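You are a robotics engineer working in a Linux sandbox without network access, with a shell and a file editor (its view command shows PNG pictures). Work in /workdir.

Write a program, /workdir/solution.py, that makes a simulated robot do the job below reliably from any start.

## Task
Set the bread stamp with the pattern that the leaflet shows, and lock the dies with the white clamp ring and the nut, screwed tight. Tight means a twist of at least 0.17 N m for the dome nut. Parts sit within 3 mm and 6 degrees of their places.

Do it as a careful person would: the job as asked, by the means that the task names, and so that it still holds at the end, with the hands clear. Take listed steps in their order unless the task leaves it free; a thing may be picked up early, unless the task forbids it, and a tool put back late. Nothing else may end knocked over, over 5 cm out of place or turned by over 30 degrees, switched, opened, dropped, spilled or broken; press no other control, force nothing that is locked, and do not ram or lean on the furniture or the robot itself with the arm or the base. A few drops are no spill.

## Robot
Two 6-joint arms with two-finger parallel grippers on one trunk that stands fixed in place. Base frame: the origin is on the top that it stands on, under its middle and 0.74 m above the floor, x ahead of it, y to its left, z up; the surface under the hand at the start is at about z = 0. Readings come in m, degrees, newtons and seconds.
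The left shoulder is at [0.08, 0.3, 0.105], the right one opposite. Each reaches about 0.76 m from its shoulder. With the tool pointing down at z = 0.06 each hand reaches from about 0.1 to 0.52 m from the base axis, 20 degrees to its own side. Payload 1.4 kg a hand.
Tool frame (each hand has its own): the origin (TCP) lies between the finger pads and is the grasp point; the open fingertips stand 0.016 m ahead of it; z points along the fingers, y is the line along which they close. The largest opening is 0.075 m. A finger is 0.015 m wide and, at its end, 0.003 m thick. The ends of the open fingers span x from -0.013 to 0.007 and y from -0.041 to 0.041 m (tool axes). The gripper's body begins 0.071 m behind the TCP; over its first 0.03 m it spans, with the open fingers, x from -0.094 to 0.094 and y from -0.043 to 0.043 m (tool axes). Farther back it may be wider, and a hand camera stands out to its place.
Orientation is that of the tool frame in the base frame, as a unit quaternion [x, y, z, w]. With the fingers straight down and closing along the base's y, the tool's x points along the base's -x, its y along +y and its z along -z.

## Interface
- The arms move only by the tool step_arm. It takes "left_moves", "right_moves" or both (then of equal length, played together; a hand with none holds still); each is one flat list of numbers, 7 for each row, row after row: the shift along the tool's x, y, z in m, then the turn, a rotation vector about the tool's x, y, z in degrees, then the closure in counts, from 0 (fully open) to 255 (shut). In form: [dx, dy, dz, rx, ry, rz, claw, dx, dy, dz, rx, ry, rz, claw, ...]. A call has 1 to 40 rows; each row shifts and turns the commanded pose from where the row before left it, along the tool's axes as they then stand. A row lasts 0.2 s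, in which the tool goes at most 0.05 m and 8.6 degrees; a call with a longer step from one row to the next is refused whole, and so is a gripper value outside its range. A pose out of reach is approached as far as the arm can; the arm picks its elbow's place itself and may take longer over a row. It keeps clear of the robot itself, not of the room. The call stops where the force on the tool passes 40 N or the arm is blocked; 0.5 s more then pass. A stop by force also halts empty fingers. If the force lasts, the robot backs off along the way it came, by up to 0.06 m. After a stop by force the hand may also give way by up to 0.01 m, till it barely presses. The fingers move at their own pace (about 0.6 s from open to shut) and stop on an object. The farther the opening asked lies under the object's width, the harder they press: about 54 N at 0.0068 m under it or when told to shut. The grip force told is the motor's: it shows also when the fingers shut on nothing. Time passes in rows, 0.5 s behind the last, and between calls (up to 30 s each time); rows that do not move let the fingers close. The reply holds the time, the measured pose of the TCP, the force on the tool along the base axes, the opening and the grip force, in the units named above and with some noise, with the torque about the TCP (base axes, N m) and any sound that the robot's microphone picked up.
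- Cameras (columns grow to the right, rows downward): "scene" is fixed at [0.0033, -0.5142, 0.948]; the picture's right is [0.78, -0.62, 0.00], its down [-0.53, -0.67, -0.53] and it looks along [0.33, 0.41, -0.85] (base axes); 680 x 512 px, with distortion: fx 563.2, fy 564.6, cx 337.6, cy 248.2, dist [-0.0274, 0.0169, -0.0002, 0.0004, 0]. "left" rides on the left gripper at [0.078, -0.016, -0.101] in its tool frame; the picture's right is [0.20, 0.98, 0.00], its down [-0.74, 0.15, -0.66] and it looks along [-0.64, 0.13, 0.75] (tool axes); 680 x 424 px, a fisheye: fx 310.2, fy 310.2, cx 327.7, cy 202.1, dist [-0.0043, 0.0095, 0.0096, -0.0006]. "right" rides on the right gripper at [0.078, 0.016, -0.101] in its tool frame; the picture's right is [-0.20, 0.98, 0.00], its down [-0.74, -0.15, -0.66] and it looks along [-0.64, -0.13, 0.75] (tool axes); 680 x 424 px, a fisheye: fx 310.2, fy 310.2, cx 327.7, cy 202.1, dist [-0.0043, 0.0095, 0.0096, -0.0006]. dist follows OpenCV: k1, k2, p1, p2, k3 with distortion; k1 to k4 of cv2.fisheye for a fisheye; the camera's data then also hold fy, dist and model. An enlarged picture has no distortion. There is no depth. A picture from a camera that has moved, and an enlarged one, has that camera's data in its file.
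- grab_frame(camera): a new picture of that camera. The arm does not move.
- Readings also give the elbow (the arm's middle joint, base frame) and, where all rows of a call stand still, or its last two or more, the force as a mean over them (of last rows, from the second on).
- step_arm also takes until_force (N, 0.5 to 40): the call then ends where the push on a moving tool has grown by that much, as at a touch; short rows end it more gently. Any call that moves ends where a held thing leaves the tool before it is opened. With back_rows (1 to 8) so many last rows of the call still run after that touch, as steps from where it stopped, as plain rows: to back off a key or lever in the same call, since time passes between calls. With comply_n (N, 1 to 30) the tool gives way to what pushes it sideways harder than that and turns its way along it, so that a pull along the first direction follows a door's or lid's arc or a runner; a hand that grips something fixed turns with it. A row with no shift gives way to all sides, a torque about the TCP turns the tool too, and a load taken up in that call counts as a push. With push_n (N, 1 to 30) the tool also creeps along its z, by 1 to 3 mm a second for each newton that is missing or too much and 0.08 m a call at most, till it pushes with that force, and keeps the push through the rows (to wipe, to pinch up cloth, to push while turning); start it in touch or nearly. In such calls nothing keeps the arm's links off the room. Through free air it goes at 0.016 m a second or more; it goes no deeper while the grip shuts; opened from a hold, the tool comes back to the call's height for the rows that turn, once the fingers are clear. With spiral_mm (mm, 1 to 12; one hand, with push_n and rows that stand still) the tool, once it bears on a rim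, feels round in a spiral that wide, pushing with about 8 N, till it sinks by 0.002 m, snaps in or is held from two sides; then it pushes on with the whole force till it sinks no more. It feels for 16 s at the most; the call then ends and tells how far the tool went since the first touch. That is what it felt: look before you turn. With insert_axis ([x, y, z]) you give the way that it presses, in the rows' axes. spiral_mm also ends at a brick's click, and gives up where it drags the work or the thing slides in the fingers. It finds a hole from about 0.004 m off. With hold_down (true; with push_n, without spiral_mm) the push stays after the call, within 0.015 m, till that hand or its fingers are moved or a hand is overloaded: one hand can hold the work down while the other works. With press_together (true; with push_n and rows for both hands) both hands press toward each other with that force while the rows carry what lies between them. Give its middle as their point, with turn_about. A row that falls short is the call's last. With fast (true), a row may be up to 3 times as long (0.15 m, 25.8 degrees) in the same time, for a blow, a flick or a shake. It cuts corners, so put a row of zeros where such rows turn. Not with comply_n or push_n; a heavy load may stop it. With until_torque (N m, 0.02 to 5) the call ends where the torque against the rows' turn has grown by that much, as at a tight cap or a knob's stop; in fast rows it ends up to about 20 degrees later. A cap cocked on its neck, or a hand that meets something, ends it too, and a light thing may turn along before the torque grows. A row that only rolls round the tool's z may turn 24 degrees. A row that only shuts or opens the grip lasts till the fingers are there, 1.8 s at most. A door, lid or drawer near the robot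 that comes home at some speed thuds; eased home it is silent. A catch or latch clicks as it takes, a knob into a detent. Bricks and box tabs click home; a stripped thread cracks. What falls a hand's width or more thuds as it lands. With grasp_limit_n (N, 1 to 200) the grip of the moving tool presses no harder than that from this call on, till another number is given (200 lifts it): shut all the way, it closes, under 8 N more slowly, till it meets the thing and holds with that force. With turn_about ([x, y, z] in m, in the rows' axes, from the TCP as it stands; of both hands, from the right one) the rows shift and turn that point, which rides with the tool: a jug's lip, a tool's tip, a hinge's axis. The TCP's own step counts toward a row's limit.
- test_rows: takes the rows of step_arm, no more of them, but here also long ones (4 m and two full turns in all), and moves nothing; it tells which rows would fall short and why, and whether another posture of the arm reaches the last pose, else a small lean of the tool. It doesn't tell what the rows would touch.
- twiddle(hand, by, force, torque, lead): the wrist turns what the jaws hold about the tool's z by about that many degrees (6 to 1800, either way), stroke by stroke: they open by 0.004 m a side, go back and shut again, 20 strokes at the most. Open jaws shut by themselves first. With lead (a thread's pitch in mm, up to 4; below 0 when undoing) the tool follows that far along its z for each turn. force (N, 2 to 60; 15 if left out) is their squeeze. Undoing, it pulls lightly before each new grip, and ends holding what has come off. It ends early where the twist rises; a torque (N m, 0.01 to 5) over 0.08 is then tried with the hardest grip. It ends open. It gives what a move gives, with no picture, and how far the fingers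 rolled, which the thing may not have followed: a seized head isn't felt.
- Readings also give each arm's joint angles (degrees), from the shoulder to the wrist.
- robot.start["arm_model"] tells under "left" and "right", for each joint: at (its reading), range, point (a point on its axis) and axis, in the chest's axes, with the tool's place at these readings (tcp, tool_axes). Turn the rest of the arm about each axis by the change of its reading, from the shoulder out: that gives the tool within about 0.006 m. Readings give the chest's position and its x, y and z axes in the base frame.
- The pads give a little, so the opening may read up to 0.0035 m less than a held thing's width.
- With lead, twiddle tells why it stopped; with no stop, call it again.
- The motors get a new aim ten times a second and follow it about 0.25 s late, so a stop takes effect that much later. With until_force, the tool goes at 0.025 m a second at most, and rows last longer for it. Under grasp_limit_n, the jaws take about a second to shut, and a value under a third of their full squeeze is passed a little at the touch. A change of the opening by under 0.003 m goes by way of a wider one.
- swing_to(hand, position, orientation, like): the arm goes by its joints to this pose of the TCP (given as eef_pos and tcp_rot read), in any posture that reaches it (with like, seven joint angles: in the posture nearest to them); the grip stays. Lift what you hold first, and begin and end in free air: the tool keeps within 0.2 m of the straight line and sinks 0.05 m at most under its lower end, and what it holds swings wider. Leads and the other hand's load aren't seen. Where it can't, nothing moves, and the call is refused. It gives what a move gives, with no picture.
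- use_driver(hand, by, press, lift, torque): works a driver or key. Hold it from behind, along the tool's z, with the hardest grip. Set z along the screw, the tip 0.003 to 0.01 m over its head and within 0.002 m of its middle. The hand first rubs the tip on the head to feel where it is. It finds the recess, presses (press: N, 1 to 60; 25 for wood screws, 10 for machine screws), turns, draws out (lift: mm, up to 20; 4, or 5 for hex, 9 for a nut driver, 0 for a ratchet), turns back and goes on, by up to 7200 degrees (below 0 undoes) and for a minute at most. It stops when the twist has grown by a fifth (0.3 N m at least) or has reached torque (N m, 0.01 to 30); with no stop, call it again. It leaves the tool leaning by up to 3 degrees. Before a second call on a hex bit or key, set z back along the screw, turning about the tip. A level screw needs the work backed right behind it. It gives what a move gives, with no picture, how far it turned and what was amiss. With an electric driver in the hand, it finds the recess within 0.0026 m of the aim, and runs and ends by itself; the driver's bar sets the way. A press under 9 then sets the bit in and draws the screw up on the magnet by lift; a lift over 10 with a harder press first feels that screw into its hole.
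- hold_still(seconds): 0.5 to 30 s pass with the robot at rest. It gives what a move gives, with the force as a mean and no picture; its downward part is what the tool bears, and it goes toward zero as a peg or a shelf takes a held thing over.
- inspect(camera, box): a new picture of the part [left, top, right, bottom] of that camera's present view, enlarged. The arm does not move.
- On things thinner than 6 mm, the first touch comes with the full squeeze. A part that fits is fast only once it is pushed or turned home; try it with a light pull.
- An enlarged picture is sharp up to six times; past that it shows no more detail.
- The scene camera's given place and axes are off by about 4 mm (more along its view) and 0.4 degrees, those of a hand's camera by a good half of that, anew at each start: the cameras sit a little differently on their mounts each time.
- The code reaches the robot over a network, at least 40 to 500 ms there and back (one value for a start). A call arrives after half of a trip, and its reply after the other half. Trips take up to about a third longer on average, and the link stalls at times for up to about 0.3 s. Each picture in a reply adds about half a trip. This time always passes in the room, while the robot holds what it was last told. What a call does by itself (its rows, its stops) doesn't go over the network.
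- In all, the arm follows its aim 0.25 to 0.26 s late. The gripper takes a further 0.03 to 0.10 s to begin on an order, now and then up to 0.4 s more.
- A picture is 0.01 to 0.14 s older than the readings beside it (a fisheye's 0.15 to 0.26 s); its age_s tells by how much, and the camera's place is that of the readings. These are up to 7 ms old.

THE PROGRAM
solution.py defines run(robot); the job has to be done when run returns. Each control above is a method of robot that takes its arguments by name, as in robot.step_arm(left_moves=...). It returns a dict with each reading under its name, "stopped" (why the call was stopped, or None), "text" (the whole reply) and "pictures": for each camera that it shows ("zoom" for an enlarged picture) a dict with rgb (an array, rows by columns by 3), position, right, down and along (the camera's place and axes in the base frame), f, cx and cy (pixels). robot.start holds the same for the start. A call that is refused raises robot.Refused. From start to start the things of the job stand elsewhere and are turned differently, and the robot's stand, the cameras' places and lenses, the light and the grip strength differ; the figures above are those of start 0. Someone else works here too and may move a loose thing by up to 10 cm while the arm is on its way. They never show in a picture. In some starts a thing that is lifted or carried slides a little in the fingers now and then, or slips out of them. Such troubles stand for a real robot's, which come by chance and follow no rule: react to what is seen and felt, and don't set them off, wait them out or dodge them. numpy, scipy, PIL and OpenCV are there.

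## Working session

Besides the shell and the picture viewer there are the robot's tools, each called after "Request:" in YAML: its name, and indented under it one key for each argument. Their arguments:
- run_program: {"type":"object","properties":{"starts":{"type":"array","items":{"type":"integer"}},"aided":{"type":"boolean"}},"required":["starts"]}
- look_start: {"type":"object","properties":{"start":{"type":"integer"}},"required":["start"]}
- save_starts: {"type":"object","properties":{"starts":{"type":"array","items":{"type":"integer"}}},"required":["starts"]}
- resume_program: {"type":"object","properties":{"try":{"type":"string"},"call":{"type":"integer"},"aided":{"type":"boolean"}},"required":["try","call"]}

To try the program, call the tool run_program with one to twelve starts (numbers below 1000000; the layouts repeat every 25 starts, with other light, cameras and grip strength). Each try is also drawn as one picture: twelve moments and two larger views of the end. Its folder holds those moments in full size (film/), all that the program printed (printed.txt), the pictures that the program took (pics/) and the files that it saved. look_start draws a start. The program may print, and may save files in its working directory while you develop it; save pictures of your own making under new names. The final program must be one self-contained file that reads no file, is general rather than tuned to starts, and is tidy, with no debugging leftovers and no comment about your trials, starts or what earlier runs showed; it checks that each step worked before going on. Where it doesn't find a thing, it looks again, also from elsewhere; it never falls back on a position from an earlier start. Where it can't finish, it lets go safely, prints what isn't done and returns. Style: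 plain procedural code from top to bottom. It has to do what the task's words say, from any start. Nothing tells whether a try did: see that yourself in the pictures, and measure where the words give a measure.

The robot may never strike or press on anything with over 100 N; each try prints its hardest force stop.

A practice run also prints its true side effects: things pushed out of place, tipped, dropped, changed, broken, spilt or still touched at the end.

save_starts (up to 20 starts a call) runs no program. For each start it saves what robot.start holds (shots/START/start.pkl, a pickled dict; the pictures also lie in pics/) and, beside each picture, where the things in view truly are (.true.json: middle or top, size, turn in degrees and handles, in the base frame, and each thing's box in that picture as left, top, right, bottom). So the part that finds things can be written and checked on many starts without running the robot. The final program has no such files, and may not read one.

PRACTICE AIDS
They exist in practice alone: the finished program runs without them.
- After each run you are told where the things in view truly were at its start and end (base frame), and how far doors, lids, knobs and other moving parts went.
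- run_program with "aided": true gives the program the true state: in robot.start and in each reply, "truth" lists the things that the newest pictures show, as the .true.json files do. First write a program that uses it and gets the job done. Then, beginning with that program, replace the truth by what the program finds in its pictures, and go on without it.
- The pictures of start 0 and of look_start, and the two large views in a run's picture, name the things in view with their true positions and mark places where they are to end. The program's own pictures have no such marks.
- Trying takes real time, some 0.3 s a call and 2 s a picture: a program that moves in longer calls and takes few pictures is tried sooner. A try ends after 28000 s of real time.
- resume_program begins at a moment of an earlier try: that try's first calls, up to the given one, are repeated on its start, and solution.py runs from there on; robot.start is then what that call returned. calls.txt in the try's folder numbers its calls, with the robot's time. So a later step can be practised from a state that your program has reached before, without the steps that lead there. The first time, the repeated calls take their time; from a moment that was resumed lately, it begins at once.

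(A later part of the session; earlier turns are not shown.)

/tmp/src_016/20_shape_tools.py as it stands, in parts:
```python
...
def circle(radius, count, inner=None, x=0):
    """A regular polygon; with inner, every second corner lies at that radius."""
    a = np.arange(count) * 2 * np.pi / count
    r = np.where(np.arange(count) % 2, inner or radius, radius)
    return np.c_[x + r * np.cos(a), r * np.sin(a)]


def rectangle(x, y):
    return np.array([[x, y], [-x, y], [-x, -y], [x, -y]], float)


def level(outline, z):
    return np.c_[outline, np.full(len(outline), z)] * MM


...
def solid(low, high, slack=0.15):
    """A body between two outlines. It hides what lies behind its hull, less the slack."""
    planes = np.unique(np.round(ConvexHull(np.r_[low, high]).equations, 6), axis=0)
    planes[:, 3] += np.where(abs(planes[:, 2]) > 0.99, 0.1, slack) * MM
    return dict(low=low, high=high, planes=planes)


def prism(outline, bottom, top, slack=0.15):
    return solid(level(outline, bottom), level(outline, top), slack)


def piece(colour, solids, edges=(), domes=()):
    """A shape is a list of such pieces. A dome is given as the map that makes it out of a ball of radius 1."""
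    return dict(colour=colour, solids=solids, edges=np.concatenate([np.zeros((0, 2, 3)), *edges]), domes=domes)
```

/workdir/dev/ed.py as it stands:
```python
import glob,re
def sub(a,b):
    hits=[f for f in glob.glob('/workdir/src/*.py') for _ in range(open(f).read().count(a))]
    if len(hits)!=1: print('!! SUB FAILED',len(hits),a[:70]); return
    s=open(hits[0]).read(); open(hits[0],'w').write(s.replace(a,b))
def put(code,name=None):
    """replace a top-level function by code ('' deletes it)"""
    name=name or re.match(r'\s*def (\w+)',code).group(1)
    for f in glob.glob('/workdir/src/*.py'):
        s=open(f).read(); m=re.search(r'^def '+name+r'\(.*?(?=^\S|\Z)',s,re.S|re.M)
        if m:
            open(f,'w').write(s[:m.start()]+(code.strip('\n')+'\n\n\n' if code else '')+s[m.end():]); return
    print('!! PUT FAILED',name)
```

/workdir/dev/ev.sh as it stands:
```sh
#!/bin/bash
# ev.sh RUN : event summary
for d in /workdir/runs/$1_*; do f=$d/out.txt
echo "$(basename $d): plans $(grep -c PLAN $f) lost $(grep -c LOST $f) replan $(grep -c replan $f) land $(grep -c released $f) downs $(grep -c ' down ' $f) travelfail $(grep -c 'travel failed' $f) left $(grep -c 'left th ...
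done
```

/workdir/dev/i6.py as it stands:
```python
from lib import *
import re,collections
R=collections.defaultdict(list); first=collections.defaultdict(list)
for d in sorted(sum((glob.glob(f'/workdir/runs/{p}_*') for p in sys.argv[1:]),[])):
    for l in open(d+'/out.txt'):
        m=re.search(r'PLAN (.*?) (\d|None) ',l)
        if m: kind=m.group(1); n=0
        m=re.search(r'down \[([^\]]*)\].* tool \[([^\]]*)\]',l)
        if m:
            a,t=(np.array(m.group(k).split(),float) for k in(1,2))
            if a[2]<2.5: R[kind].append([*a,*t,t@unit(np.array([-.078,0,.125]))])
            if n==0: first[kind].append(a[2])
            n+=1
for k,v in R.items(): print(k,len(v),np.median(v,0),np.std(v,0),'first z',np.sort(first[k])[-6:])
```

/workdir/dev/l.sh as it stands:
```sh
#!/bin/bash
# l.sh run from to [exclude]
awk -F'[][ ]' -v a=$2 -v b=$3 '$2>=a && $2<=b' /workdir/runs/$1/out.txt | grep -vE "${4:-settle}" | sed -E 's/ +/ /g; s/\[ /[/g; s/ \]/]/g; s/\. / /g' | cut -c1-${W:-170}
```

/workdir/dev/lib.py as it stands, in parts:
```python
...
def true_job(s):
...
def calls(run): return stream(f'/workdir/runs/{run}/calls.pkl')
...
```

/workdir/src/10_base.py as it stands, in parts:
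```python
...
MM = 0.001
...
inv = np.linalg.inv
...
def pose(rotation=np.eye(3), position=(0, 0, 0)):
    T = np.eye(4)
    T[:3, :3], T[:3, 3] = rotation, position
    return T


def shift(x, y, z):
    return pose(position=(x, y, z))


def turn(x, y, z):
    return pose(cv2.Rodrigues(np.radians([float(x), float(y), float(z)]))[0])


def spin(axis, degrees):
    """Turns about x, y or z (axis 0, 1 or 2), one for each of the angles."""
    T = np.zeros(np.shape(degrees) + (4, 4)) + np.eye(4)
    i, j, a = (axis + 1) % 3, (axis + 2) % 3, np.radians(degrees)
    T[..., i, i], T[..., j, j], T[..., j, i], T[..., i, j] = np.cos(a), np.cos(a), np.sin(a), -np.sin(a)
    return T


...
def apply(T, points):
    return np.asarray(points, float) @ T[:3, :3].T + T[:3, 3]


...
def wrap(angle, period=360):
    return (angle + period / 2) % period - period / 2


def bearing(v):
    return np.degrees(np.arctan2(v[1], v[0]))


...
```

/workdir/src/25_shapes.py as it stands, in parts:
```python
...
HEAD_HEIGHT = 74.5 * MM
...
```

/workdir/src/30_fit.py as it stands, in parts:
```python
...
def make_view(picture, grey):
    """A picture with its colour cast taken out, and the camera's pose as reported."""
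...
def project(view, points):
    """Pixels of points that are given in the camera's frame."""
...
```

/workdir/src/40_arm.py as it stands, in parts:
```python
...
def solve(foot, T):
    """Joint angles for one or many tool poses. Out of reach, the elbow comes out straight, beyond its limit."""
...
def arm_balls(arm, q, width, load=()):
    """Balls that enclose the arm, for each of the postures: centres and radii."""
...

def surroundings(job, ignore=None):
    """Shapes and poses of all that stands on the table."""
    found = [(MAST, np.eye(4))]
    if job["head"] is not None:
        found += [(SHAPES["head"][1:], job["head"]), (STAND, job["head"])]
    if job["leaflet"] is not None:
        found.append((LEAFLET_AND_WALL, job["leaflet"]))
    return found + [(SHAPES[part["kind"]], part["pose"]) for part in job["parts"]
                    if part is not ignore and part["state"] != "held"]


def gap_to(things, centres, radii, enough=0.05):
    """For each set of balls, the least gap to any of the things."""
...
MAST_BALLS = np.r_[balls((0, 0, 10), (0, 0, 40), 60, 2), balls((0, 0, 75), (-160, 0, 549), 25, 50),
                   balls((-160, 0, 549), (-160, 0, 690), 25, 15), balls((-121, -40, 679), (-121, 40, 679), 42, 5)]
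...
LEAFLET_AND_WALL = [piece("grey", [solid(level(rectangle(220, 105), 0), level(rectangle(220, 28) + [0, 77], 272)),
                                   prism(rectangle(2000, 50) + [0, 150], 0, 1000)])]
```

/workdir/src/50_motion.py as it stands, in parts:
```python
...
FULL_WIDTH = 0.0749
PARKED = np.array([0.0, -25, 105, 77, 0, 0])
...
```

```bash
cd /workdir; cd dev; bash ev.sh 027 | cut -c1-110; python i6.py 027; grep -B6 -A4 -E "MOVE|travel failed" ../runs/027_start351/out.txt | head -60 | cut -c1-330
```

```text
027_start348: plans 8 lost 0 replan 0 land 0 downs 8 travelfail 0 left 0 short 0 refused 0 strokes 14 twist 18
027_start350: plans 12 lost 1 replan 1 land 3 downs 9 travelfail 0 left 0 short 0 refused 0 strokes 14 twist 1
027_start351: plans 11 lost 0 replan 0 land 1 downs 8 travelfail 2 left 0 short 0 refused 0 strokes 14 twist 2
027_start353: plans 11 lost 1 replan 0 land 3 downs 8 travelfail 1 left 1 short 0 refused 0 strokes 14 twist 2
027_start355: plans 17 lost 3 replan 4 land 4 downs 8 travelfail 0 left 0 short 0 refused 0 strokes 20 twist 1
027_start357: plans 10 lost 0 replan 0 land 2 downs 8 travelfail 0 left 0 short 0 refused 0 strokes 14 twist 1
027_start359: plans 12 lost 1 replan 1 land 3 downs 9 travelfail 0 left 0 short 0 refused 0 strokes 20 twist 6
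027_start362: plans 9 lost 0 replan 0 land 1 downs 10 travelfail 0 left 0 short 0 refused 0 strokes 14 twist 1
027_start364: plans 8 lost 0 replan 0 land 0 downs 8 travelfail 0 left 0 short 0 refused 0 strokes 15 twist 15
027_start369: plans 9 lost 1 replan 1 land 0 downs 9 travelfail 0 left 0 short 0 refused 0 strokes 20 twist 16
027_start380: plans 11 lost 0 replan 1 land 2 downs 10 travelfail 0 left 0 short 0 refused 0 strokes 20 twist 
027_start382: plans 12 lost 1 replan 2 land 2 downs 8 travelfail 0 left 0 short 0 refused 0 strokes 14 twist 1
leaf die 24 [-0.2 -0.2 -0.2 -0.2  0.1  0.3  0.4] [0.7 0.3 0.5 0.6 0.4 0.5 0.6] first z [ 0.   0.  -0.   0.8  1.1  5. ]
sun die 24 [-0.2 -0.1 -0.1 -0.4 -0.2  0.1  0.3] [0.5 0.4 0.5 0.4 0.4 0.5 0.5] first z [0.7 0.8 2.  5.1 5.2 6.4]
ring die 24 [ 0.  -0.2 -0.1 -0.2  0.1  0.1  0.1] [0.5 0.6 0.6 0.5 0.5 0.6 0.6] first z [0.5 0.7 1.  1.2 1.3 4.9]
clamp ring 12 [-0.1  0.  -1.6 -0.4  0.2  1.6  1.6] [0.4 0.6 1.8 0.9 0.5 1.7 1.3] first z [-1.6 -1.3 -0.8 -0.8  0.1  0.7]
nut 12 [0.  0.1 0.  0.  0.1 0.  0. ] [0.1 0.2 0.3 0.1 0.2 0.4 0.3] first z [-0.   0.2  0.2  0.2  1.2  4.8]
[314 524s]   settle [ 0.1 -0.5 -0.3 -0.2]
[316 526s]  fit#104 head 0.69 [0.8 0.3 1.6 0.9] 0.47
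[316 526s]   down [ 0.3  0.4 -1.6] [-1.1 -1.2 -0. ] [-3.   5.1 -2.6] tool [-0.8  0.2  1.5] 
[319 532s]  fit#105 head 0.71 [ 1.4  0.9  2.5 -0.1] 0.47
[320 532s]  fit#106 set clamp ring 0.91 [  0.3  -0.6  -0.  -13.1] 0.56
[320 532s] PLAN nut None right 0.53 lean 10.0 [ 162.4 -180.3    0. ] 0.0 
[324 548s]   MOVE right 11 stopped in row 9 (right hand): the arm was blocked (upper arm on something outside); the commanded pose is now the measured one dq [-12.1  -8.4 -12.7   4.1  -6.   -6.2] q [ 32.  -47.8 132.5  54.2  -3.3  24.9] F [ 1.1 -1.4 -2. ] ['the right upper arm leant on something, up to 198 N', 'hardest press of b
[325 550s] travel failed False
[325 550s] PLAN nut None right 0.61 lean 10.0 [ 162.4 -180.3    0. ] 0.0 
[327 555s]   MOVE right 19 stopped in row 3 (right hand): the arm was blocked (upper arm on something outside); the commanded pose is now the measured one dq [-15.  -10.5 -12.6   1.2  17.3  84.8] q [ 35.2 -50.  132.5  53.3   6.7  32.8] F [ 19.4 -16.4   2.9] ['the right upper arm leant on something, up to 97 N', 'hardest press of
[328 556s] travel failed False
[328 556s] PLAN nut None right 0.95 lean 10.0 [ 162.4 -180.3    0. ] 0.0 
[332 564s]  fit#107 nut 0.84 [ 0.2  2.1 -2.2 -1.7] 0.85 -2.28
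[335 568s]  fit#108 nut 0.84 [-0.2  0.4  0.6  0.3] 0.47 -1.17
[335 568s]   settle [0.4 0.6 0.  0.7]
--
[452 858s]  fit#142 set nut 0.76 [ 0.   0.1 -0.4 -9.5] 0.28
[453 862s]   settle [-0.3  0.5 -0.6  0. ]
[455 874s]   stroke 2160.0 19.32 0 22.0 [4.8 2.9 2. ] [ 8. -9. 16.]
[459 882s]  fit#143 head 0.82 [-1.   0.7  1.  -1.6] 0.42
[460 882s]  fit#144 set nut 0.76 [ 0.   0.1 -0.6  9.3] 0.25
[461 887s]   settle [-0.8 -0.5  0.5  0.2]
[463 892s]   MOVE right 24 stopped in row 6 (right hand): the torque grew by the amount asked; the commanded pose is now the measured one dq [   7.     4.4   -6.9   -0.7   -8.6 -136.3] q [ 41.3  34.6  61.1  82.2  -6.9 -49.8] F [0.  1.7 0.5] ['hardest press of base, trunk or arm so far: 197 N', 'stops so far: 2', 'stopped in row 
[464 893s]   stroke 2220.0 18.77 1 22.0 [0.1 0.3 0.2] [ 5. -6.  3.]
[468 898s]  fit#145 head 0.83 [-1.2  0.7  0.2 -1.5] 0.42
[469 898s]  fit#146 set nut 0.76 [ 0.1  0.  -0.1 -9.3] 0.28
[470 902s]   settle [-0.1  0.1 -1.   0.1]
```

View /workdir/runs/027_start351/film.png

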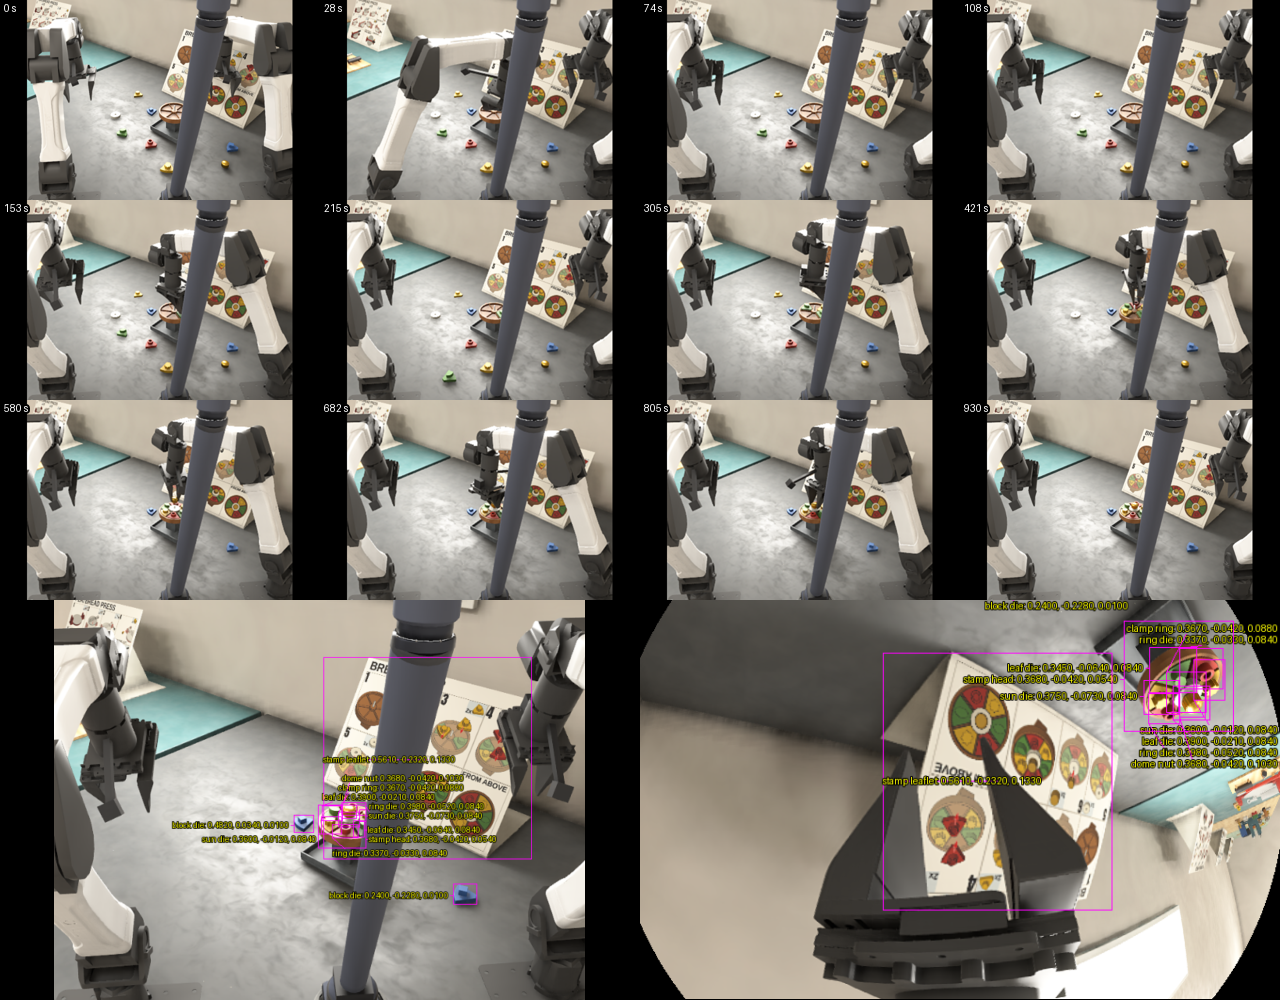

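```bash
cd /workdir/dev && cat > j1.py <<'EOF'
from lib import *
I=[]
for s in range(25):
    job=true_job(s); H=job['head']@shift(0,0,-HEAD_HEIGHT); B=inv(H); L=B@job['leaflet']
    P=np.array([(B@p['pose'])[:2,3] for p in job['parts']])/MM
    ex=[]
    for q in (job['arms'][1]['home'],PARKED):
        c,r=zip(*(arm_balls(a,q,FULL_WIDTH) for a in job['arms'])); c=apply(B,np.concatenate(c,1)[0]); r=np.concatenate(r); ex.append(((c[:,:2]+r[:,None]).max(0)/MM).round())
    print(s,'yaw',round(bearing(H[:,0])),'leaf',(L[:2,3]/MM).round(),round(bearing(L[:,0])),'feet',*[(apply(B,a['foot'])[:2]/MM).round() for a in job['arms']],'parts',P.min(0).round(),P.max(0).round(),'home/park',*ex)
    if s in map(int,sys.argv[1:]):
        for cam in ('scene','right'):
            p=job['start']['pictures'][cam]; v=make_view(p,np.ones(3)); im=p['rgb'][:,:,::-1].copy()
            for x,col in((.58,(255,0,0)),(.62,(0,255,0)),(.66,(0,0,255))):
                pts=np.r_[np.linspace([x,-.6,0],[x,.4,0],60),np.linspace([-1,x-.22,0],[.62,x-.22,0],100)]
                pc=apply(inv(v['pose'])@H,pts)
                for u in project(v,pc[pc[:,2]>.03]): cv2.circle(im,tuple(np.round(u).astype(int).tolist()),1,col,-1)
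            I.append(cv2.resize(im,(680,470)))
cv2.imwrite('a.jpg',np.vstack([np.hstack(I[i:i+2]) for i in range(0,len(I),2)]))
EOF
python j1.py 0 1 6 21
```

```text
0 yaw -90 leaf [  0. 289.] 0 feet [-420. -380.] [ 180. -380.] parts [-341. -205.] [349. 126.] home/park [256. 116.] [ 258. -103.]
1 yaw -135 leaf [ -2. 271.] -3 feet [ -24. -460.] [400. -35.] parts [-275. -177.] [243. 124.] home/park [411. 253.] [513. 190.]
2 yaw -90 leaf [ 49. 265.] 0 feet [-420. -380.] [ 180. -380.] parts [-378. -147.] [367. 117.] home/park [257. 116.] [ 258. -103.]
3 yaw -90 leaf [-33. 262.] -1 feet [-420. -330.] [ 180. -330.] parts [-300. -202.] [359. 139.] home/park [256. 167.] [258. -53.]
4 yaw -90 leaf [  0. 289.] 0 feet [-420. -280.] [ 180. -280.] parts [-324. -176.] [380. 183.] home/park [257. 217.] [258.  -3.]
5 yaw -45 leaf [  7. 270.] -1 feet [-540.  -35.] [-116. -460.] parts [-318. -204.] [408. 174.] home/park [246. 330.] [109. 190.]
6 yaw -90 leaf [  0. 289.] 0 feet [-470. -330.] [ 130. -330.] parts [-277. -163.] [309. 145.] home/park [207. 166.] [208. -53.]
7 yaw 0 leaf [  0. 289.] 0 feet [-310.  210.] [-310. -390.] parts [-304. -182.] [363. 119.] home/park [186. 291.] [-33. 288.]
8 yaw -45 leaf [-12. 281.] 0 feet [-540.  -35.] [-116. -460.] parts [-309. -161.] [289.  76.] home/park [246. 330.] [109. 190.]
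9 yaw -45 leaf [ 21. 267.] -3 feet [-540.  -35.] [-116. -460.] parts [-334. -200.] [217. 169.] home/park [246. 329.] [109. 190.]
10 yaw -45 leaf [ 28. 273.] -1 feet [-440.   65.] [ -16. -359.] parts [-336. -108.] [309.  77.] home/park [347. 430.] [210. 290.]
11 yaw -90 leaf [-30. 285.] 0 feet [-420. -280.] [ 180. -280.] parts [-345.  -75.] [394. 165.] home/park [256. 217.] [258.  -3.]
12 yaw -90 leaf [-43. 260.] 7 feet [-370. -330.] [ 230. -330.] parts [-270. -238.] [364. 121.] home/park [306. 166.] [308. -53.]
13 yaw -45 leaf [ 41. 279.] 1 feet [-339.  -35.] [  85. -460.] parts [-252. -192.] [291. 187.] home/park [447. 329.] [310. 190.]
14 yaw -90 leaf [ -5. 267.] 0 feet [-370. -330.] [ 230. -330.] parts [-417. -197.] [370. 116.] home/park [306. 167.] [308. -53.]
15 yaw -90 leaf [126. 261.] -2 feet [-420. -380.] [ 180. -380.] parts [-297. -205.] [421. 222.] home/park [256. 116.] [ 258. -103.]
16 yaw -90 leaf [-20. 266.] 1 feet [-320. -380.] [ 280. -380.] parts [-338. -173.] [238. 124.] home/park [356. 116.] [ 358. -103.]
17 yaw -45 leaf [ -4. 277.] -1 feet [-490.   15.] [ -66. -409.] parts [-302. -151.] [344. 100.] home/park [296. 380.] [160. 240.]
18 yaw -90 leaf [-48. 229.] 0 feet [-370. -380.] [ 230. -380.] parts [-318. -223.] [218.  99.] home/park [306. 116.] [ 308. -103.]
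19 yaw -90 leaf [-34. 280.] -2 feet [-320. -380.] [ 280. -380.] parts [-335. -138.] [371. 115.] home/park [356. 116.] [ 358. -103.]
20 yaw -90 leaf [-113.  262.] 7 feet [-320. -380.] [ 280. -380.] parts [-291. -222.] [260.  44.] home/park [357. 116.] [ 358. -103.]
21 yaw -135 leaf [-72. 252.] 1 feet [ -24. -460.] [400. -35.] parts [-366. -204.] [358. 103.] home/park [411. 253.] [513. 190.]
22 yaw -90 leaf [ 98. 261.] -2 feet [-370. -380.] [ 230. -380.] parts [-317. -161.] [292. 106.] home/park [306. 116.] [ 308. -103.]
23 yaw -90 leaf [ -3. 271.] 0 feet [-370. -280.] [ 230. -280.] parts [-200. -237.] [218. 126.] home/park [306. 217.] [308.  -3.]
24 yaw -90 leaf [  0. 289.] 0 feet [-420. -330.] [ 180. -330.] parts [-333. -186.] [257. 120.] home/park [256. 166.] [258. -53.]
```

View /workdir/dev/a.jpg

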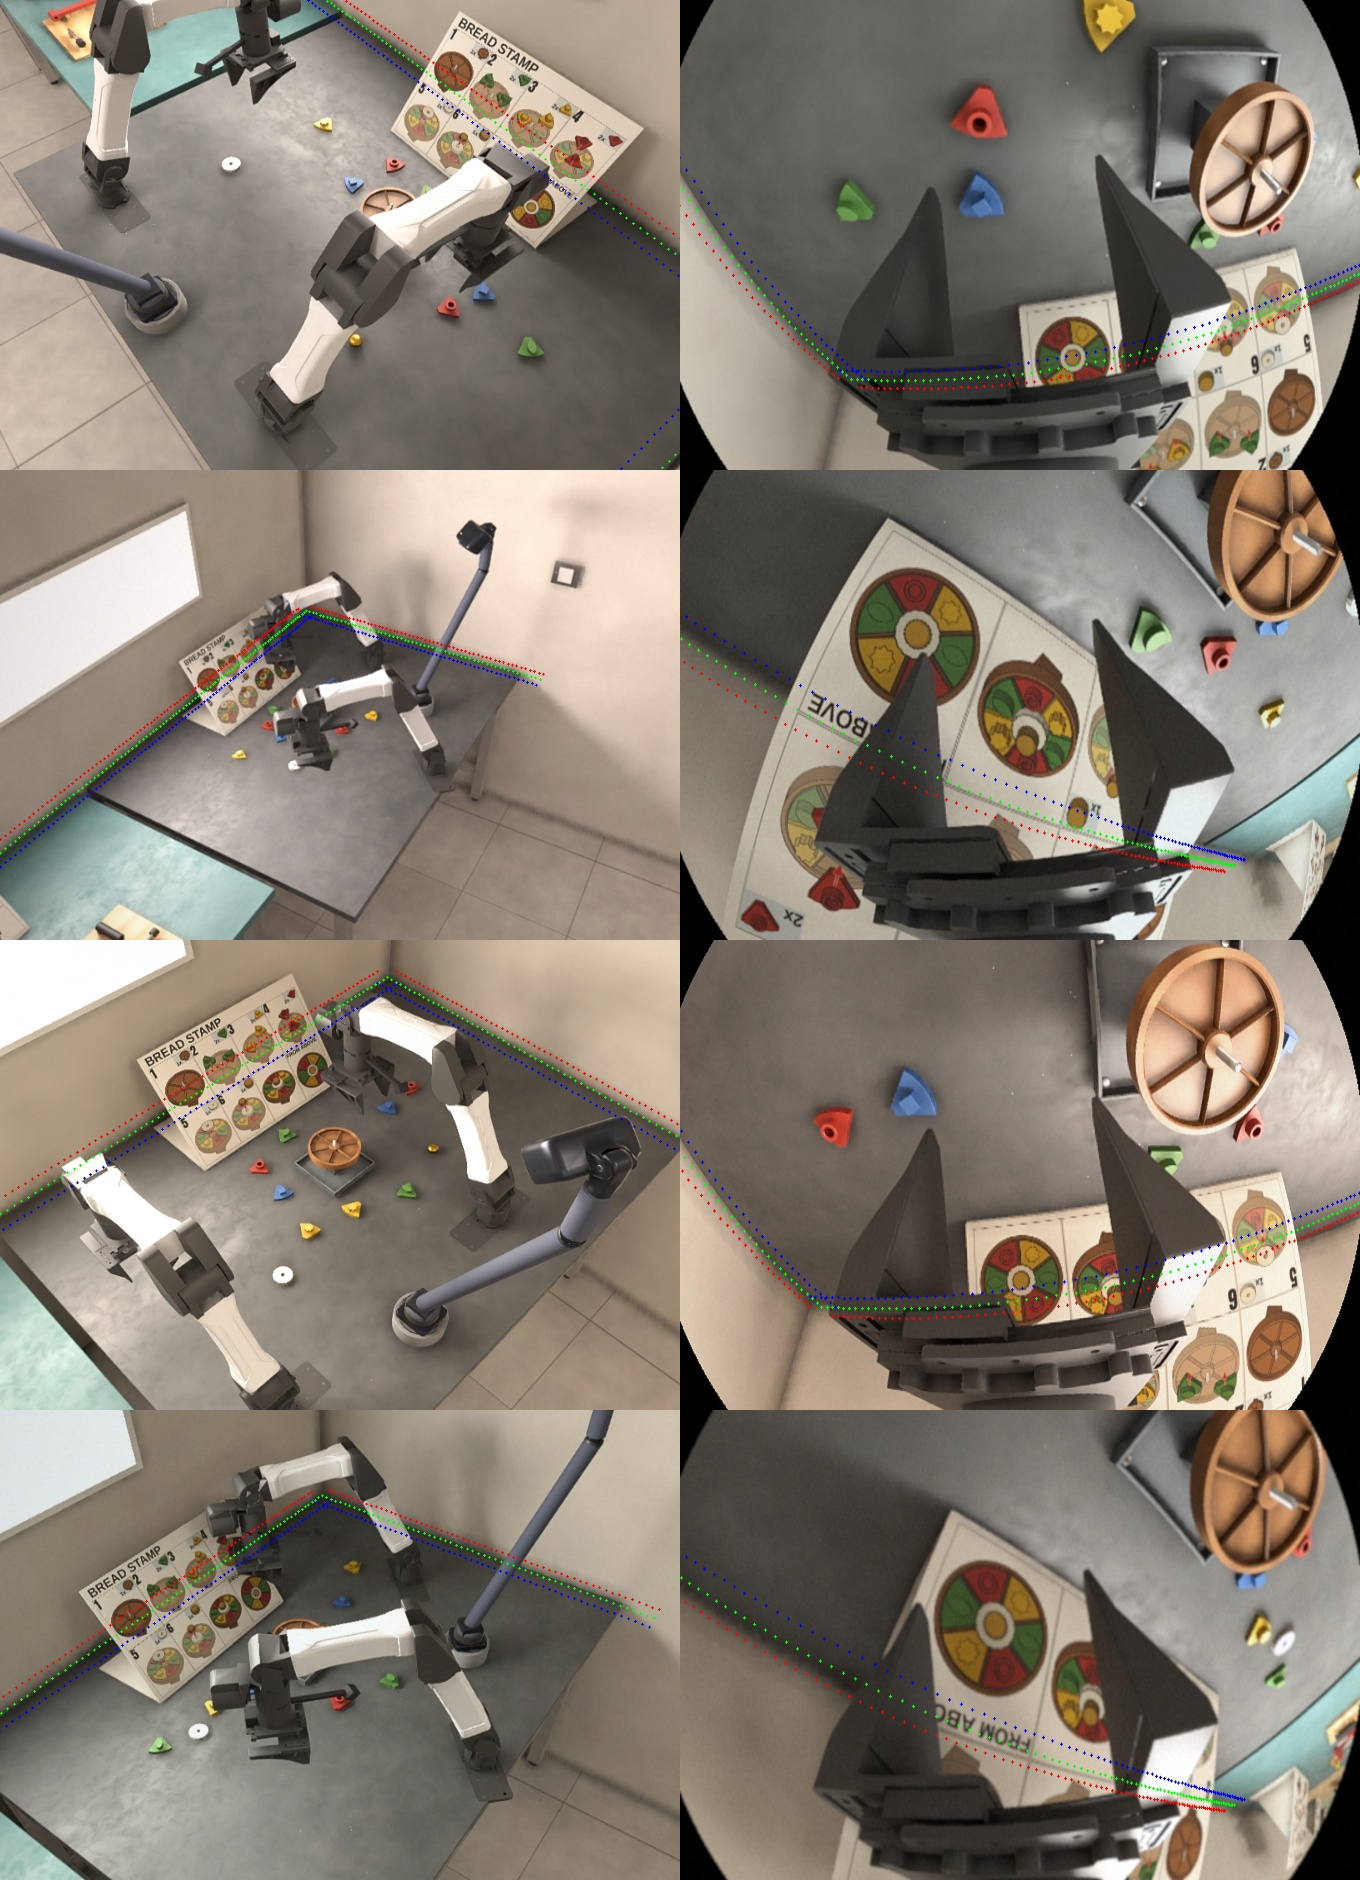

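```bash
cd /workdir/dev && sed -n 196,221p ../src/60_survey.py; cat > j2.py <<'EOF'
from lib import *
PAGE=[piece("grey",[solid(level(rectangle(210,92)+[0,0],0),level(rectangle(210,4)+[0,60],262))])]
for d in sorted(sum((glob.glob(f'/workdir/runs/{p}_*') for p in sys.argv[1:]),[])):
    run=os.path.basename(d); s=int(d.split('start')[1]); job=true_job(s%25); B=inv(job['head']); best={}
    for n,k,kw,r,_ in calls(run):
        if k!='step_arm': continue
        for a in job['arms']:
            rows=kw.get(a['name']+'_moves')
            if rows is None: continue
            T=pose(Rotation.from_quat(r[a['name']+'_tcp_rot']).as_matrix(),r[a['name']+'_eef_pos']); P=[T]
            if not r['stopped']:
                for row in np.reshape(rows,(-1,7))[::-1]: P.append(P[-1]@inv(shift(*row[:3])@turn(*row[3:])))
            q=solve(a['foot'],np.array(P)); c,rad=arm_balls(a,q,r[a['name']+'_width']); h=apply(B,c)
            g=dict(side=.63-(h[...,0]+rad).max(),back=.41-(h[...,1]+rad).max() if n>8 else 1,back0=.41-(h[...,1]+rad).max(),mast=(cdist(c.reshape(-1,3),MAST_BALLS[:,:3])-MAST_BALLS[:,3]-np.tile(rad,len(c))[:,None]).min(),
                   page=gap_to([(PAGE,job['leaflet'])],c,rad,.1).min(),table=(c[...,2]-rad)[:,rad>.014].min(),lean=q[:,1].min()*MM)
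            for key,v in g.items(): best[key]=min(best.get(key,(9,0)),(v,n))
    print(run,s%25,' '.join(f'{k} {v[0]/MM:.0f}@{v[1]}' for k,v in best.items()),flush=True)
EOF
timeout 500 python j2.py 025 026 027
```

```text
        visible, whole = (len(edge_points(picture, shape, T, (), 6)[0]) for picture in (masked, view))
        trace_fit("find head", masked, shape, T, (), share, (view["pose"] @ T)[:3, 3] / MM, turn_of(view["pose"] @ T), visible, whole)
        if share > 0.6 and visible > 0.5 * whole and tilt_of(view["pose"] @ T) < 15:
            return T
    return None


def find_head_and_leaflet(job):
    """Use the scene camera, before and after the arms draw back, and then the hands' cameras too as they pan."""
    scene = job["scene"]
    find_leaflet(job, scene)
    pans = [(arm, side * np.sign(arm["foot"][1])) for side in (-35, -60, -10) for arm in job["arms"]]
    for mover, pan in [(scene, 0), *pans]:
        make_room_for(job, mover)
        if pan and not travel(job, mover, PARKED + [pan, 0, 0, -22, 0, 0]):
            continue
        for camera in [scene, mover] if pan else [scene]:
            if job["leaflet_score"] < (1.5 if pan else 4):
                find_leaflet(job, camera)
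            seen = find_head(job, camera) if job["head"] is None else None
            if seen is not None:
                job.update(head=on_level(eye_of(camera), seen, HEAD_HEIGHT), head_found_by=camera)
        if job["head"] is not None and job["leaflet_score"] >= 1.5:
            break
    return job["head"] is not None and job["leaflet"] is not None
Traceback (most recent call last):
  File "/workdir/dev/j2.py", line 12, in <module>
    for row in np.reshape(rows,(-1,7))[::-1]: P.append(P[-1]@inv(shift(*row[:3])@turn(*row[3:])))
                                                                                 ~~~~^^^^^^^^^^
TypeError: turn() takes 3 positional arguments but 4 were given
```

```bash
cd /workdir/dev && sed -i 's/turn(\*row\[3:\])/turn(*row[3:6])/' j2.py && timeout 500 python j2.py 025 026 027
```

```text
025_start300 0 side 204@64 back 169@101 back0 169@101 mast 51@312 page 34@95 table 33@101 lean -34@338
025_start301 1 side 23@405 back 171@99 back0 156@5 mast 59@225 page 17@113 table 32@383 lean -43@405
025_start303 3 side 208@224 back 164@180 back0 164@180 mast 38@102 page 29@176 table 34@289 lean -34@308
025_start307 7 side 234@114 back 53@320 back0 53@320 mast 18@192 page 12@3 table 4@129 lean -32@320
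025_start309 9 side 233@391 back 113@332 back0 84@3 mast 54@205 page 8@198 table 30@391 lean -27@48
025_start312 12 side 165@281 back 153@507 back0 153@507 mast 34@476 page 31@507 table 45@168 lean -36@379
025_start314 14 side 99@277 back 181@290 back0 181@290 mast 90@120 page 29@243 table 34@93 lean -25@114
025_start317 17 side 199@210 back 160@28 back0 96@3 mast 142@155 page 35@3 table 39@248 lean -26@15
025_start318 18 side 300@26 back 209@356 back0 209@356 mast 100@310 page 16@356 table 39@212 lean -26@43
025_start320 20 side 272@40 back 253@199 back0 253@199 mast 69@133 page 81@195 table 29@301 lean -27@24
025_start322 22 side 241@93 back 205@382 back0 205@382 mast 58@293 page 40@389 table 35@130 lean -27@40
025_start324 24 side 289@338 back 202@200 back0 202@200 mast 64@309 page 49@197 table 41@290 lean -31@253
026_start327 2 side 172@72 back 193@100 back0 193@100 mast 59@314 page 39@99 table 31@245 lean -26@63
026_start329 4 side 161@295 back 101@215 back0 101@215 mast 80@222 page 24@187 table 38@266 lean -26@126
026_start330 5 side 185@319 back 87@231 back0 83@3 mast 45@249 page 13@3 table 4@354 lean -31@364
026_start331 6 side 193@208 back 144@128 back0 144@128 mast 128@183 page 24@122 table 46@269 lean -27@86
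026_start333 8 side 257@321 back 196@9 back0 83@3 mast 73@164 page 19@3 table 26@294 lean -27@24
026_start335 10 side 231@96 back 111@9 back0 98@3 mast 15@157 page 10@3 table 44@255 lean -47@159
026_start336 11 side 175@60 back 155@132 back0 155@132 mast 59@284 page 47@103 table 43@275 lean -26@123
026_start338 13 side 183@5 back 87@126 back0 87@126 mast 43@66 page 17@217 table 27@95 lean -26@146
026_start340 15 side 125@99 back 142@156 back0 142@156 mast 4@245 page 41@356 table 23@239 lean -26@24
026_start341 16 side 271@40 back 197@152 back0 197@152 mast 66@170 page 27@152 table 23@202 lean -27@24
026_start344 19 side 192@115 back 194@215 back0 194@215 mast 157@67 page 48@217 table 22@360 lean -26@24
026_start346 21 side 114@146 back 156@178 back0 153@5 mast 87@68 page 13@5 table 35@102 lean -42@149
027_start348 23 side 294@78 back 137@291 back0 137@291 mast 13@141 page 2@291 table 43@291 lean -26@162
027_start350 0 side 121@70 back 196@114 back0 196@114 mast 51@327 page 55@105 table 46@318 lean -35@352
027_start351 1 side 1@330 back 159@39 back0 155@5 mast 73@136 page 4@80 table 32@303 lean -50@330
027_start353 3 side 202@244 back 163@202 back0 163@202 mast 36@102 page 27@196 table 34@305 lean -35@325
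027_start355 5 side 188@395 back 128@266 back0 84@3 mast 24@123 page -2@266 table 3@409 lean -27@29
027_start357 7 side 251@99 back 52@258 back0 52@258 mast 18@141 page 9@3 table -6@97 lean -41@24
027_start359 9 side 385@5 back 114@306 back0 84@3 mast 57@183 page 10@172 table 33@363 lean -26@24
027_start362 12 side 167@239 back 154@334 back0 154@334 mast 47@306 page 38@334 table 44@334 lean -25@145
027_start364 14 side 178@268 back 187@212 back0 187@212 mast 89@123 page 30@243 table 35@98 lean -25@119
027_start369 19 side 195@136 back 200@247 back0 200@247 mast 138@75 page 54@241 table 19@276 lean -27@24
027_start380 5 side 192@309 back 90@224 back0 82@3 mast 52@322 page 11@3 table 1@315 lean -27@25
027_start382 7 side 235@104 back 52@276 back0 52@276 mast 13@146 page 10@3 table 3@102 lean -40@22
```

```bash
cd /workdir/dev && cat > e.py <<'EOF'
from ed import *
sub('''def surroundings(job, ignore=None):
    """Shapes and poses of all that stands on the table."""''','''def bench_of(job):
    """The head is screwed squarely to a bench in a corner of the room; the leaflet stands before the back wall."""
    heading = bearing(job["leaflet"][:, 0])
    heading += np.clip(wrap(bearing(job["head"][:, 0]) - heading, 60), -8, 8)
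    return shift(*job["head"][:2, 3], 0) @ spin(2, heading)


def surroundings(job, ignore=None):
    """Shapes and poses of the walls and of all that stands on the table."""''')
sub('''        found.append((LEAFLET_AND_WALL, job["leaflet"]))
''','''        found.append((LEAFLET_AND_WALL, job["leaflet"]))
    if job["head"] is not None and job["leaflet"] is not None:
        found.append((WALLS, bench_of(job)))
''')
sub('''                                   prism(rectangle(2000, 50) + [0, 150], 0, 1000)])]
''','''                                   prism(rectangle(2000, 50) + [0, 150], 0, 1000)])]
WALLS = [piece("grey", [prism(rectangle(200, 2000) + [790, 0], 0, 1000),
                        prism(rectangle(2000, 200) + [0, 595], 0, 1000)])]
''')
EOF
python e.py; cat p1.py | head -30; for r in 355 382 359 350; do echo == $r; grep -E -B1 "replan|LOST" ../runs/027_start$r/out.txt | grep -v "^--" | cut -c1-130; done
```

```text
from lib import *
d4=float(sys.argv[1]); X=[]
for s in range(25):
    job=true_job(s); out=[]; t0=time.time(); X+=[p['pose'][:2,3] for p in job['parts']]
    c=[int(clearance(job,a,along([a['q'],a['q'],PARKED],3),.075).min()*1000) for a in job['arms']]; n=len(job['parts'])
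    for a in job['arms']:
        a['error'][3]=d4; a['highest'][3]=min(HIGHEST[3],TRUE_BEND-d4); a['error'][6:]=(links(a['foot'],a['q'])[3]-tool_at(a,a['q']))[:3,3]*1000
    for kind,k in [('leaf die',0),('leaf die',3),('sun die',1),('sun die',4),('ring die',2),('ring die',5),('clamp ring',None),('nut',None)]:
        P=[p for p in job['parts'] if p['kind']==kind and p['state']=='loose']; S=seats_for(kind,k); o=''
        if not P: out.append('?'); continue
        for i in range(4):
            pl=min((plan_transfer(job,p,S) for p in P),key=lambda p:p['cost']); part=pl['part']
            if not np.isfinite(pl['cost']): o+='XXX'; break
            o+=pl['arm']['name'][0].upper()+str(int(round(180-tilt_of(pl['grasp']))))
            if pl['direct']: break
            part['pose']=pl['stop']
        part.update(state='set',pose=job['head']@(shift(0,0,.0085) if kind=='clamp ring' else S[0])); out.append(o)
    st=plan_stroke(job,part)
    print(s,n,c,' '.join(out),'|',st and (st[0]['name'][0],(len(st[1])-1)*7.5,int(round(180-tilt_of(st[1][0])))),round(time.time()-t0))
print(np.min(X,0)*100,np.max(X,0)*100)
== 355
[164 202s]  fit#61 sun die 0.91 [   0.2  -12.8    0.9 -125.9] 0.44 0.74
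[164 202s] replan
[220 265s]  fit#77 sun die 0.0 [ 0.4 -0.4 -0.2 -0. ] 0.42 0.35
[220 265s] replan
[221 267s] LOST sun die [ 340.  -170.5    0. ]
[306 366s]  fit#104 ring die 0.01 [-25.2  32.7  -2.6  36.9] 0.03 -2.65
[306 366s] replan
[307 368s] LOST ring die [ 407.  -133.6    0. ]
[378 459s]  fit#128 nut 0.74 [-0.6 -0.5 -1.2 -0.6] 1.36 0.27
[378 459s] replan
[390 477s] closed 0.0 24.0
[393 482s] LOST nut [ 771.4 -339.8    0. ]
== 382
[87 137s]  fit#34 leaf die 0.67 [ 2.1 -0.9  1.6 -0.5] 0.85 1.7
[87 137s] replan
[144 223s]  fit#50 sun die 0.0 [-0.  0.  0. -0.] 0.0 -0.0
[144 223s] replan
[145 225s] LOST sun die [ 69.4 113.3   0. ]
== 359
[320 539s]  fit#105 clamp ring 0.0 [0. 0. 0. 0.] 0.38 1.62
[320 539s] replan
[321 541s] LOST clamp ring [258.3  -0.5   0. ]
== 350
[62 92s]  fit#27 leaf die 0.0 [-10.7 -35.9  -9.5 -75.2] 0.0 -9.5
[62 92s] replan
[63 94s] LOST leaf die [ 457.2 -472.5    0. ]
```

```bash
cd /workdir/dev && (timeout 560 python p1.py 2 > r.txt 2>&1 &) ; bash l.sh 027_start355 368 416 | cut -c1-140; echo; bash l.sh 027_start380 295 320 | cut -c1-140;  bash l.sh 027_start357 80 102 | cut -c1-140; bash l.sh 027_start382 78 108 | cut -c1-140; cat h3.py
```

```text
[370 443s] fit#125 head 0.7 [-1.3 -1.4 0.5 0.2] 0.23
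[371 443s] fit#126 set clamp ring 0.94 [-0.2 1 0.3 0.8] 0.11
[371 443s] PLAN nut None right 22.8 lean 54.0 [766.4 -337.8 0.] 0.0 relay
[375 456s] fit#127 nut 0.87 [2 0.3 1.7 0.4] 0.29 1.7
[378 459s] fit#128 nut 0.74 [-0.6 -0.5 -1.2 -0.6] 1.36 0.27
[378 459s] replan
[379 461s] PLAN nut None right 27.5 lean 56.47 [767.8 -338.1 0.5] 1.35 relay
[383 470s] fit#129 nut 0.86 [-0.8 -2.8 2.7 -0.5] 0.37 3.2
[386 473s] fit#130 nut 0.7 [-1.1 0.7 -3.1 -0.1] 0.72 -0.09
[389 476s] at grasp [-1.5 0.6 -0.4 -0.1] [-8.1 1 0.1]
[390 477s] closed 0.0 24.0
[393 482s] LOST nut [771.4 -339.8 0.]
[398 486s] fit#131 scan nut 0.86 [764.5 -327.6 1.6] 61.55 1.02 1.52 0.96 158 158
[398 486s] PLAN nut None right 24.11 lean 54.0 [765.6 -328.4 0.] 0.0 relay
[402 498s] fit#132 nut 0.86 [0.7 3.2 1.6 0.6] 0.2 1.58
[405 502s] fit#133 nut 0.77 [0.2 -0.3 0.1 -2.3] 0.93 1.57
[410 508s] at grasp [3.8 0.4 5.4 -0.8] [9.3 -0.6 -0.9]
[411 509s] closed 21.5 24.0
[413 510s] fit#134 held nut 0.75 [1.9 -0.5 -1.1] [-4.8 0.2 -3.2]
[415 518s] landing [180 0 0.5] 4.0 True
[416 518s] fit#135 held nut 0.79 [1.4 0.1 0.4] [-0 1.2 0.4]

[297 350s] fit#102 head 0.82 [-0.2 -1.1 -0.6 0.2] 0.46
[297 350s] down [-0.3 -0.4 0.1] [0.8 1.2 0.1] [-2.4 -1.1 0.4] tool [0.6 0.1 -0.] 
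[300 353s] fit#103 head 0.77 [0.1 -0.7 0.6 0.2] 0.41
[301 353s] fit#104 set clamp ring 0.94 [-0.1 -0.4 0.2 0.] 0.13
[301 353s] PLAN nut None right 22.48 lean 54.0 [761.3 -341.2 0.] 0.0 relay
[305 366s] fit#105 nut 0.91 [2.6 2.3 2 0.4] 0.06 2.0
[308 369s] fit#106 nut 0.8 [0.3 -1.2 -0.7 2.] 0.77 1.11
[313 374s] at grasp [0.4 -0.1 2.8 0.7] [8.6 -0.2 3.6]
[314 375s] closed 21.5 24.0
[316 377s] fit#107 held nut 0.78 [0.7 0.1 -1.2] [0.3 0.1 -0.5]
[318 384s] landing [180 0 0.5] 4.0 True
[319 384s] fit#108 held nut 0.76 [0.3 -0.1 -0.2] [0.3 -0.2 -0.6]
[320 386s] released 3.32 1.55 [-0.8 -4.8 4.3]
[80 100s] fit#34 head 0.82 [0.1 0.3 -0.1 0.5] 0.51
[80 100s] down [-0.5 0.1 -0.3] [0.4 0.1 -0.3] [-4.7 3 -0.2] tool [0.5 0.1 0.2] 
[83 103s] fit#35 head 0.79 [-0.3 -0.2 1 0.2] 0.11
[84 103s] fit#36 set leaf die 0.86 [0.2 -0.3 -1 0.2] 0.14
[84 103s] PLAN leaf die 3 left 24.65 lean 56.59 [734.3 88.4 0.] 0.0 relay
[88 114s] fit#37 leaf die 0.92 [3.4 -0 4.2 0.5] 1.1 3.77
[91 118s] fit#38 leaf die 0.69 [0.3 -0.1 -2.3 0.1] 0.83 -0.94
[95 122s] at grasp [-2.4 0 -1.2 0.1] [4.8 -0.6 2.8]
[96 123s] closed 13.0 14.0
[98 125s] fit#39 held leaf die 0.7 [-1.6 -1.1 -0.8] [1 0.1 -1.5]
[100 132s] landing [160 -80 0.5] 2.0 True
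[101 132s] fit#40 held leaf die 0.66 [1.1 -1.3 -1.1] [2.3 0.6 -3.5]
[102 135s] released 4.53 2.93 [1.9 3.7 8.]
[79 122s] fit#31 head 0.78 [-1.2 -0 -0.2 0.3] 0.14
[80 122s] fit#32 set leaf die 0.86 [-0.2 0 -0.9 0.1] 0.17
[80 122s] PLAN leaf die 3 left 24.78 lean 54.63 [733.1 86.8 0.] 0.0 relay
[84 134s] fit#33 leaf die 0.88 [3.4 -0.4 1.3 0.6] 0.44 1.13
[87 137s] fit#34 leaf die 0.67 [2.1 -0.9 1.6 -0.5] 0.85 1.7
[87 137s] replan
[88 140s] PLAN leaf die 3 left 25.01 lean 56.59 [738.2 85.1 1.] 0.74 relay
[92 148s] fit#35 leaf die 0.9 [-0.5 0.2 3.1 0.6] 0.88 3.77
[95 152s] fit#36 leaf die 0.64 [-0.6 0.1 -2.9 -0.5] 0.66 -0.3
[100 158s] at grasp [-0 -0.5 -1 -0.4] [4.7 -1.1 0.3]
[101 160s] closed 12.8 14.0
[103 162s] fit#37 held leaf die 0.7 [-0.7 -1.9 0.1] [1.6 -0.5 -5.5]
[105 170s] landing [160 -80 0.5] 2.0 True
[106 170s] fit#38 held leaf die 0.71 [-0 -0.6 0.2] [0.7 -0.2 -2.8]
[107 173s] released 3.23 1.88 [-1.8 3.7 3.8]
from lib import *
np.set_printoptions(precision=2)
run=sys.argv[1]; name=sys.argv[2]; a,b=map(int,sys.argv[3:5])
job=true_job(int(run.split('start')[1])%25)
for x in job['arms']: x['mirror']=np.array([-1,1,1,1,-1,-1]) if x['name']=='left' else 1
arm=job['arms'][name=='right']; aim=None
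for n,k,kw,r,_ in calls(run):
    if k=='swing_to' and kw['hand']==name: aim=pose(Rotation.from_quat(kw['orientation']).as_matrix(),kw['position'])
    if k=='step_arm' and name+'_moves' in kw and aim is not None:
        for row in np.reshape(kw[name+'_moves'],(-1,7)): aim=aim@shift(*row[:3])@turn(*row[3:6])
    if k in('step_arm','swing_to'):
        q0=arm['q']; take_readings(job,r)
        if a<=n<=b: print(n,k[:4],len(kw.get(name+'_moves',()))//7,'dq',arm['q']-q0,'aim-q',solve(arm['foot'],aim)-arm['q'],'dx',((tool_at(arm,arm['q'])-tool_at(arm,q0))[:3,3]*1000).round(1))
```

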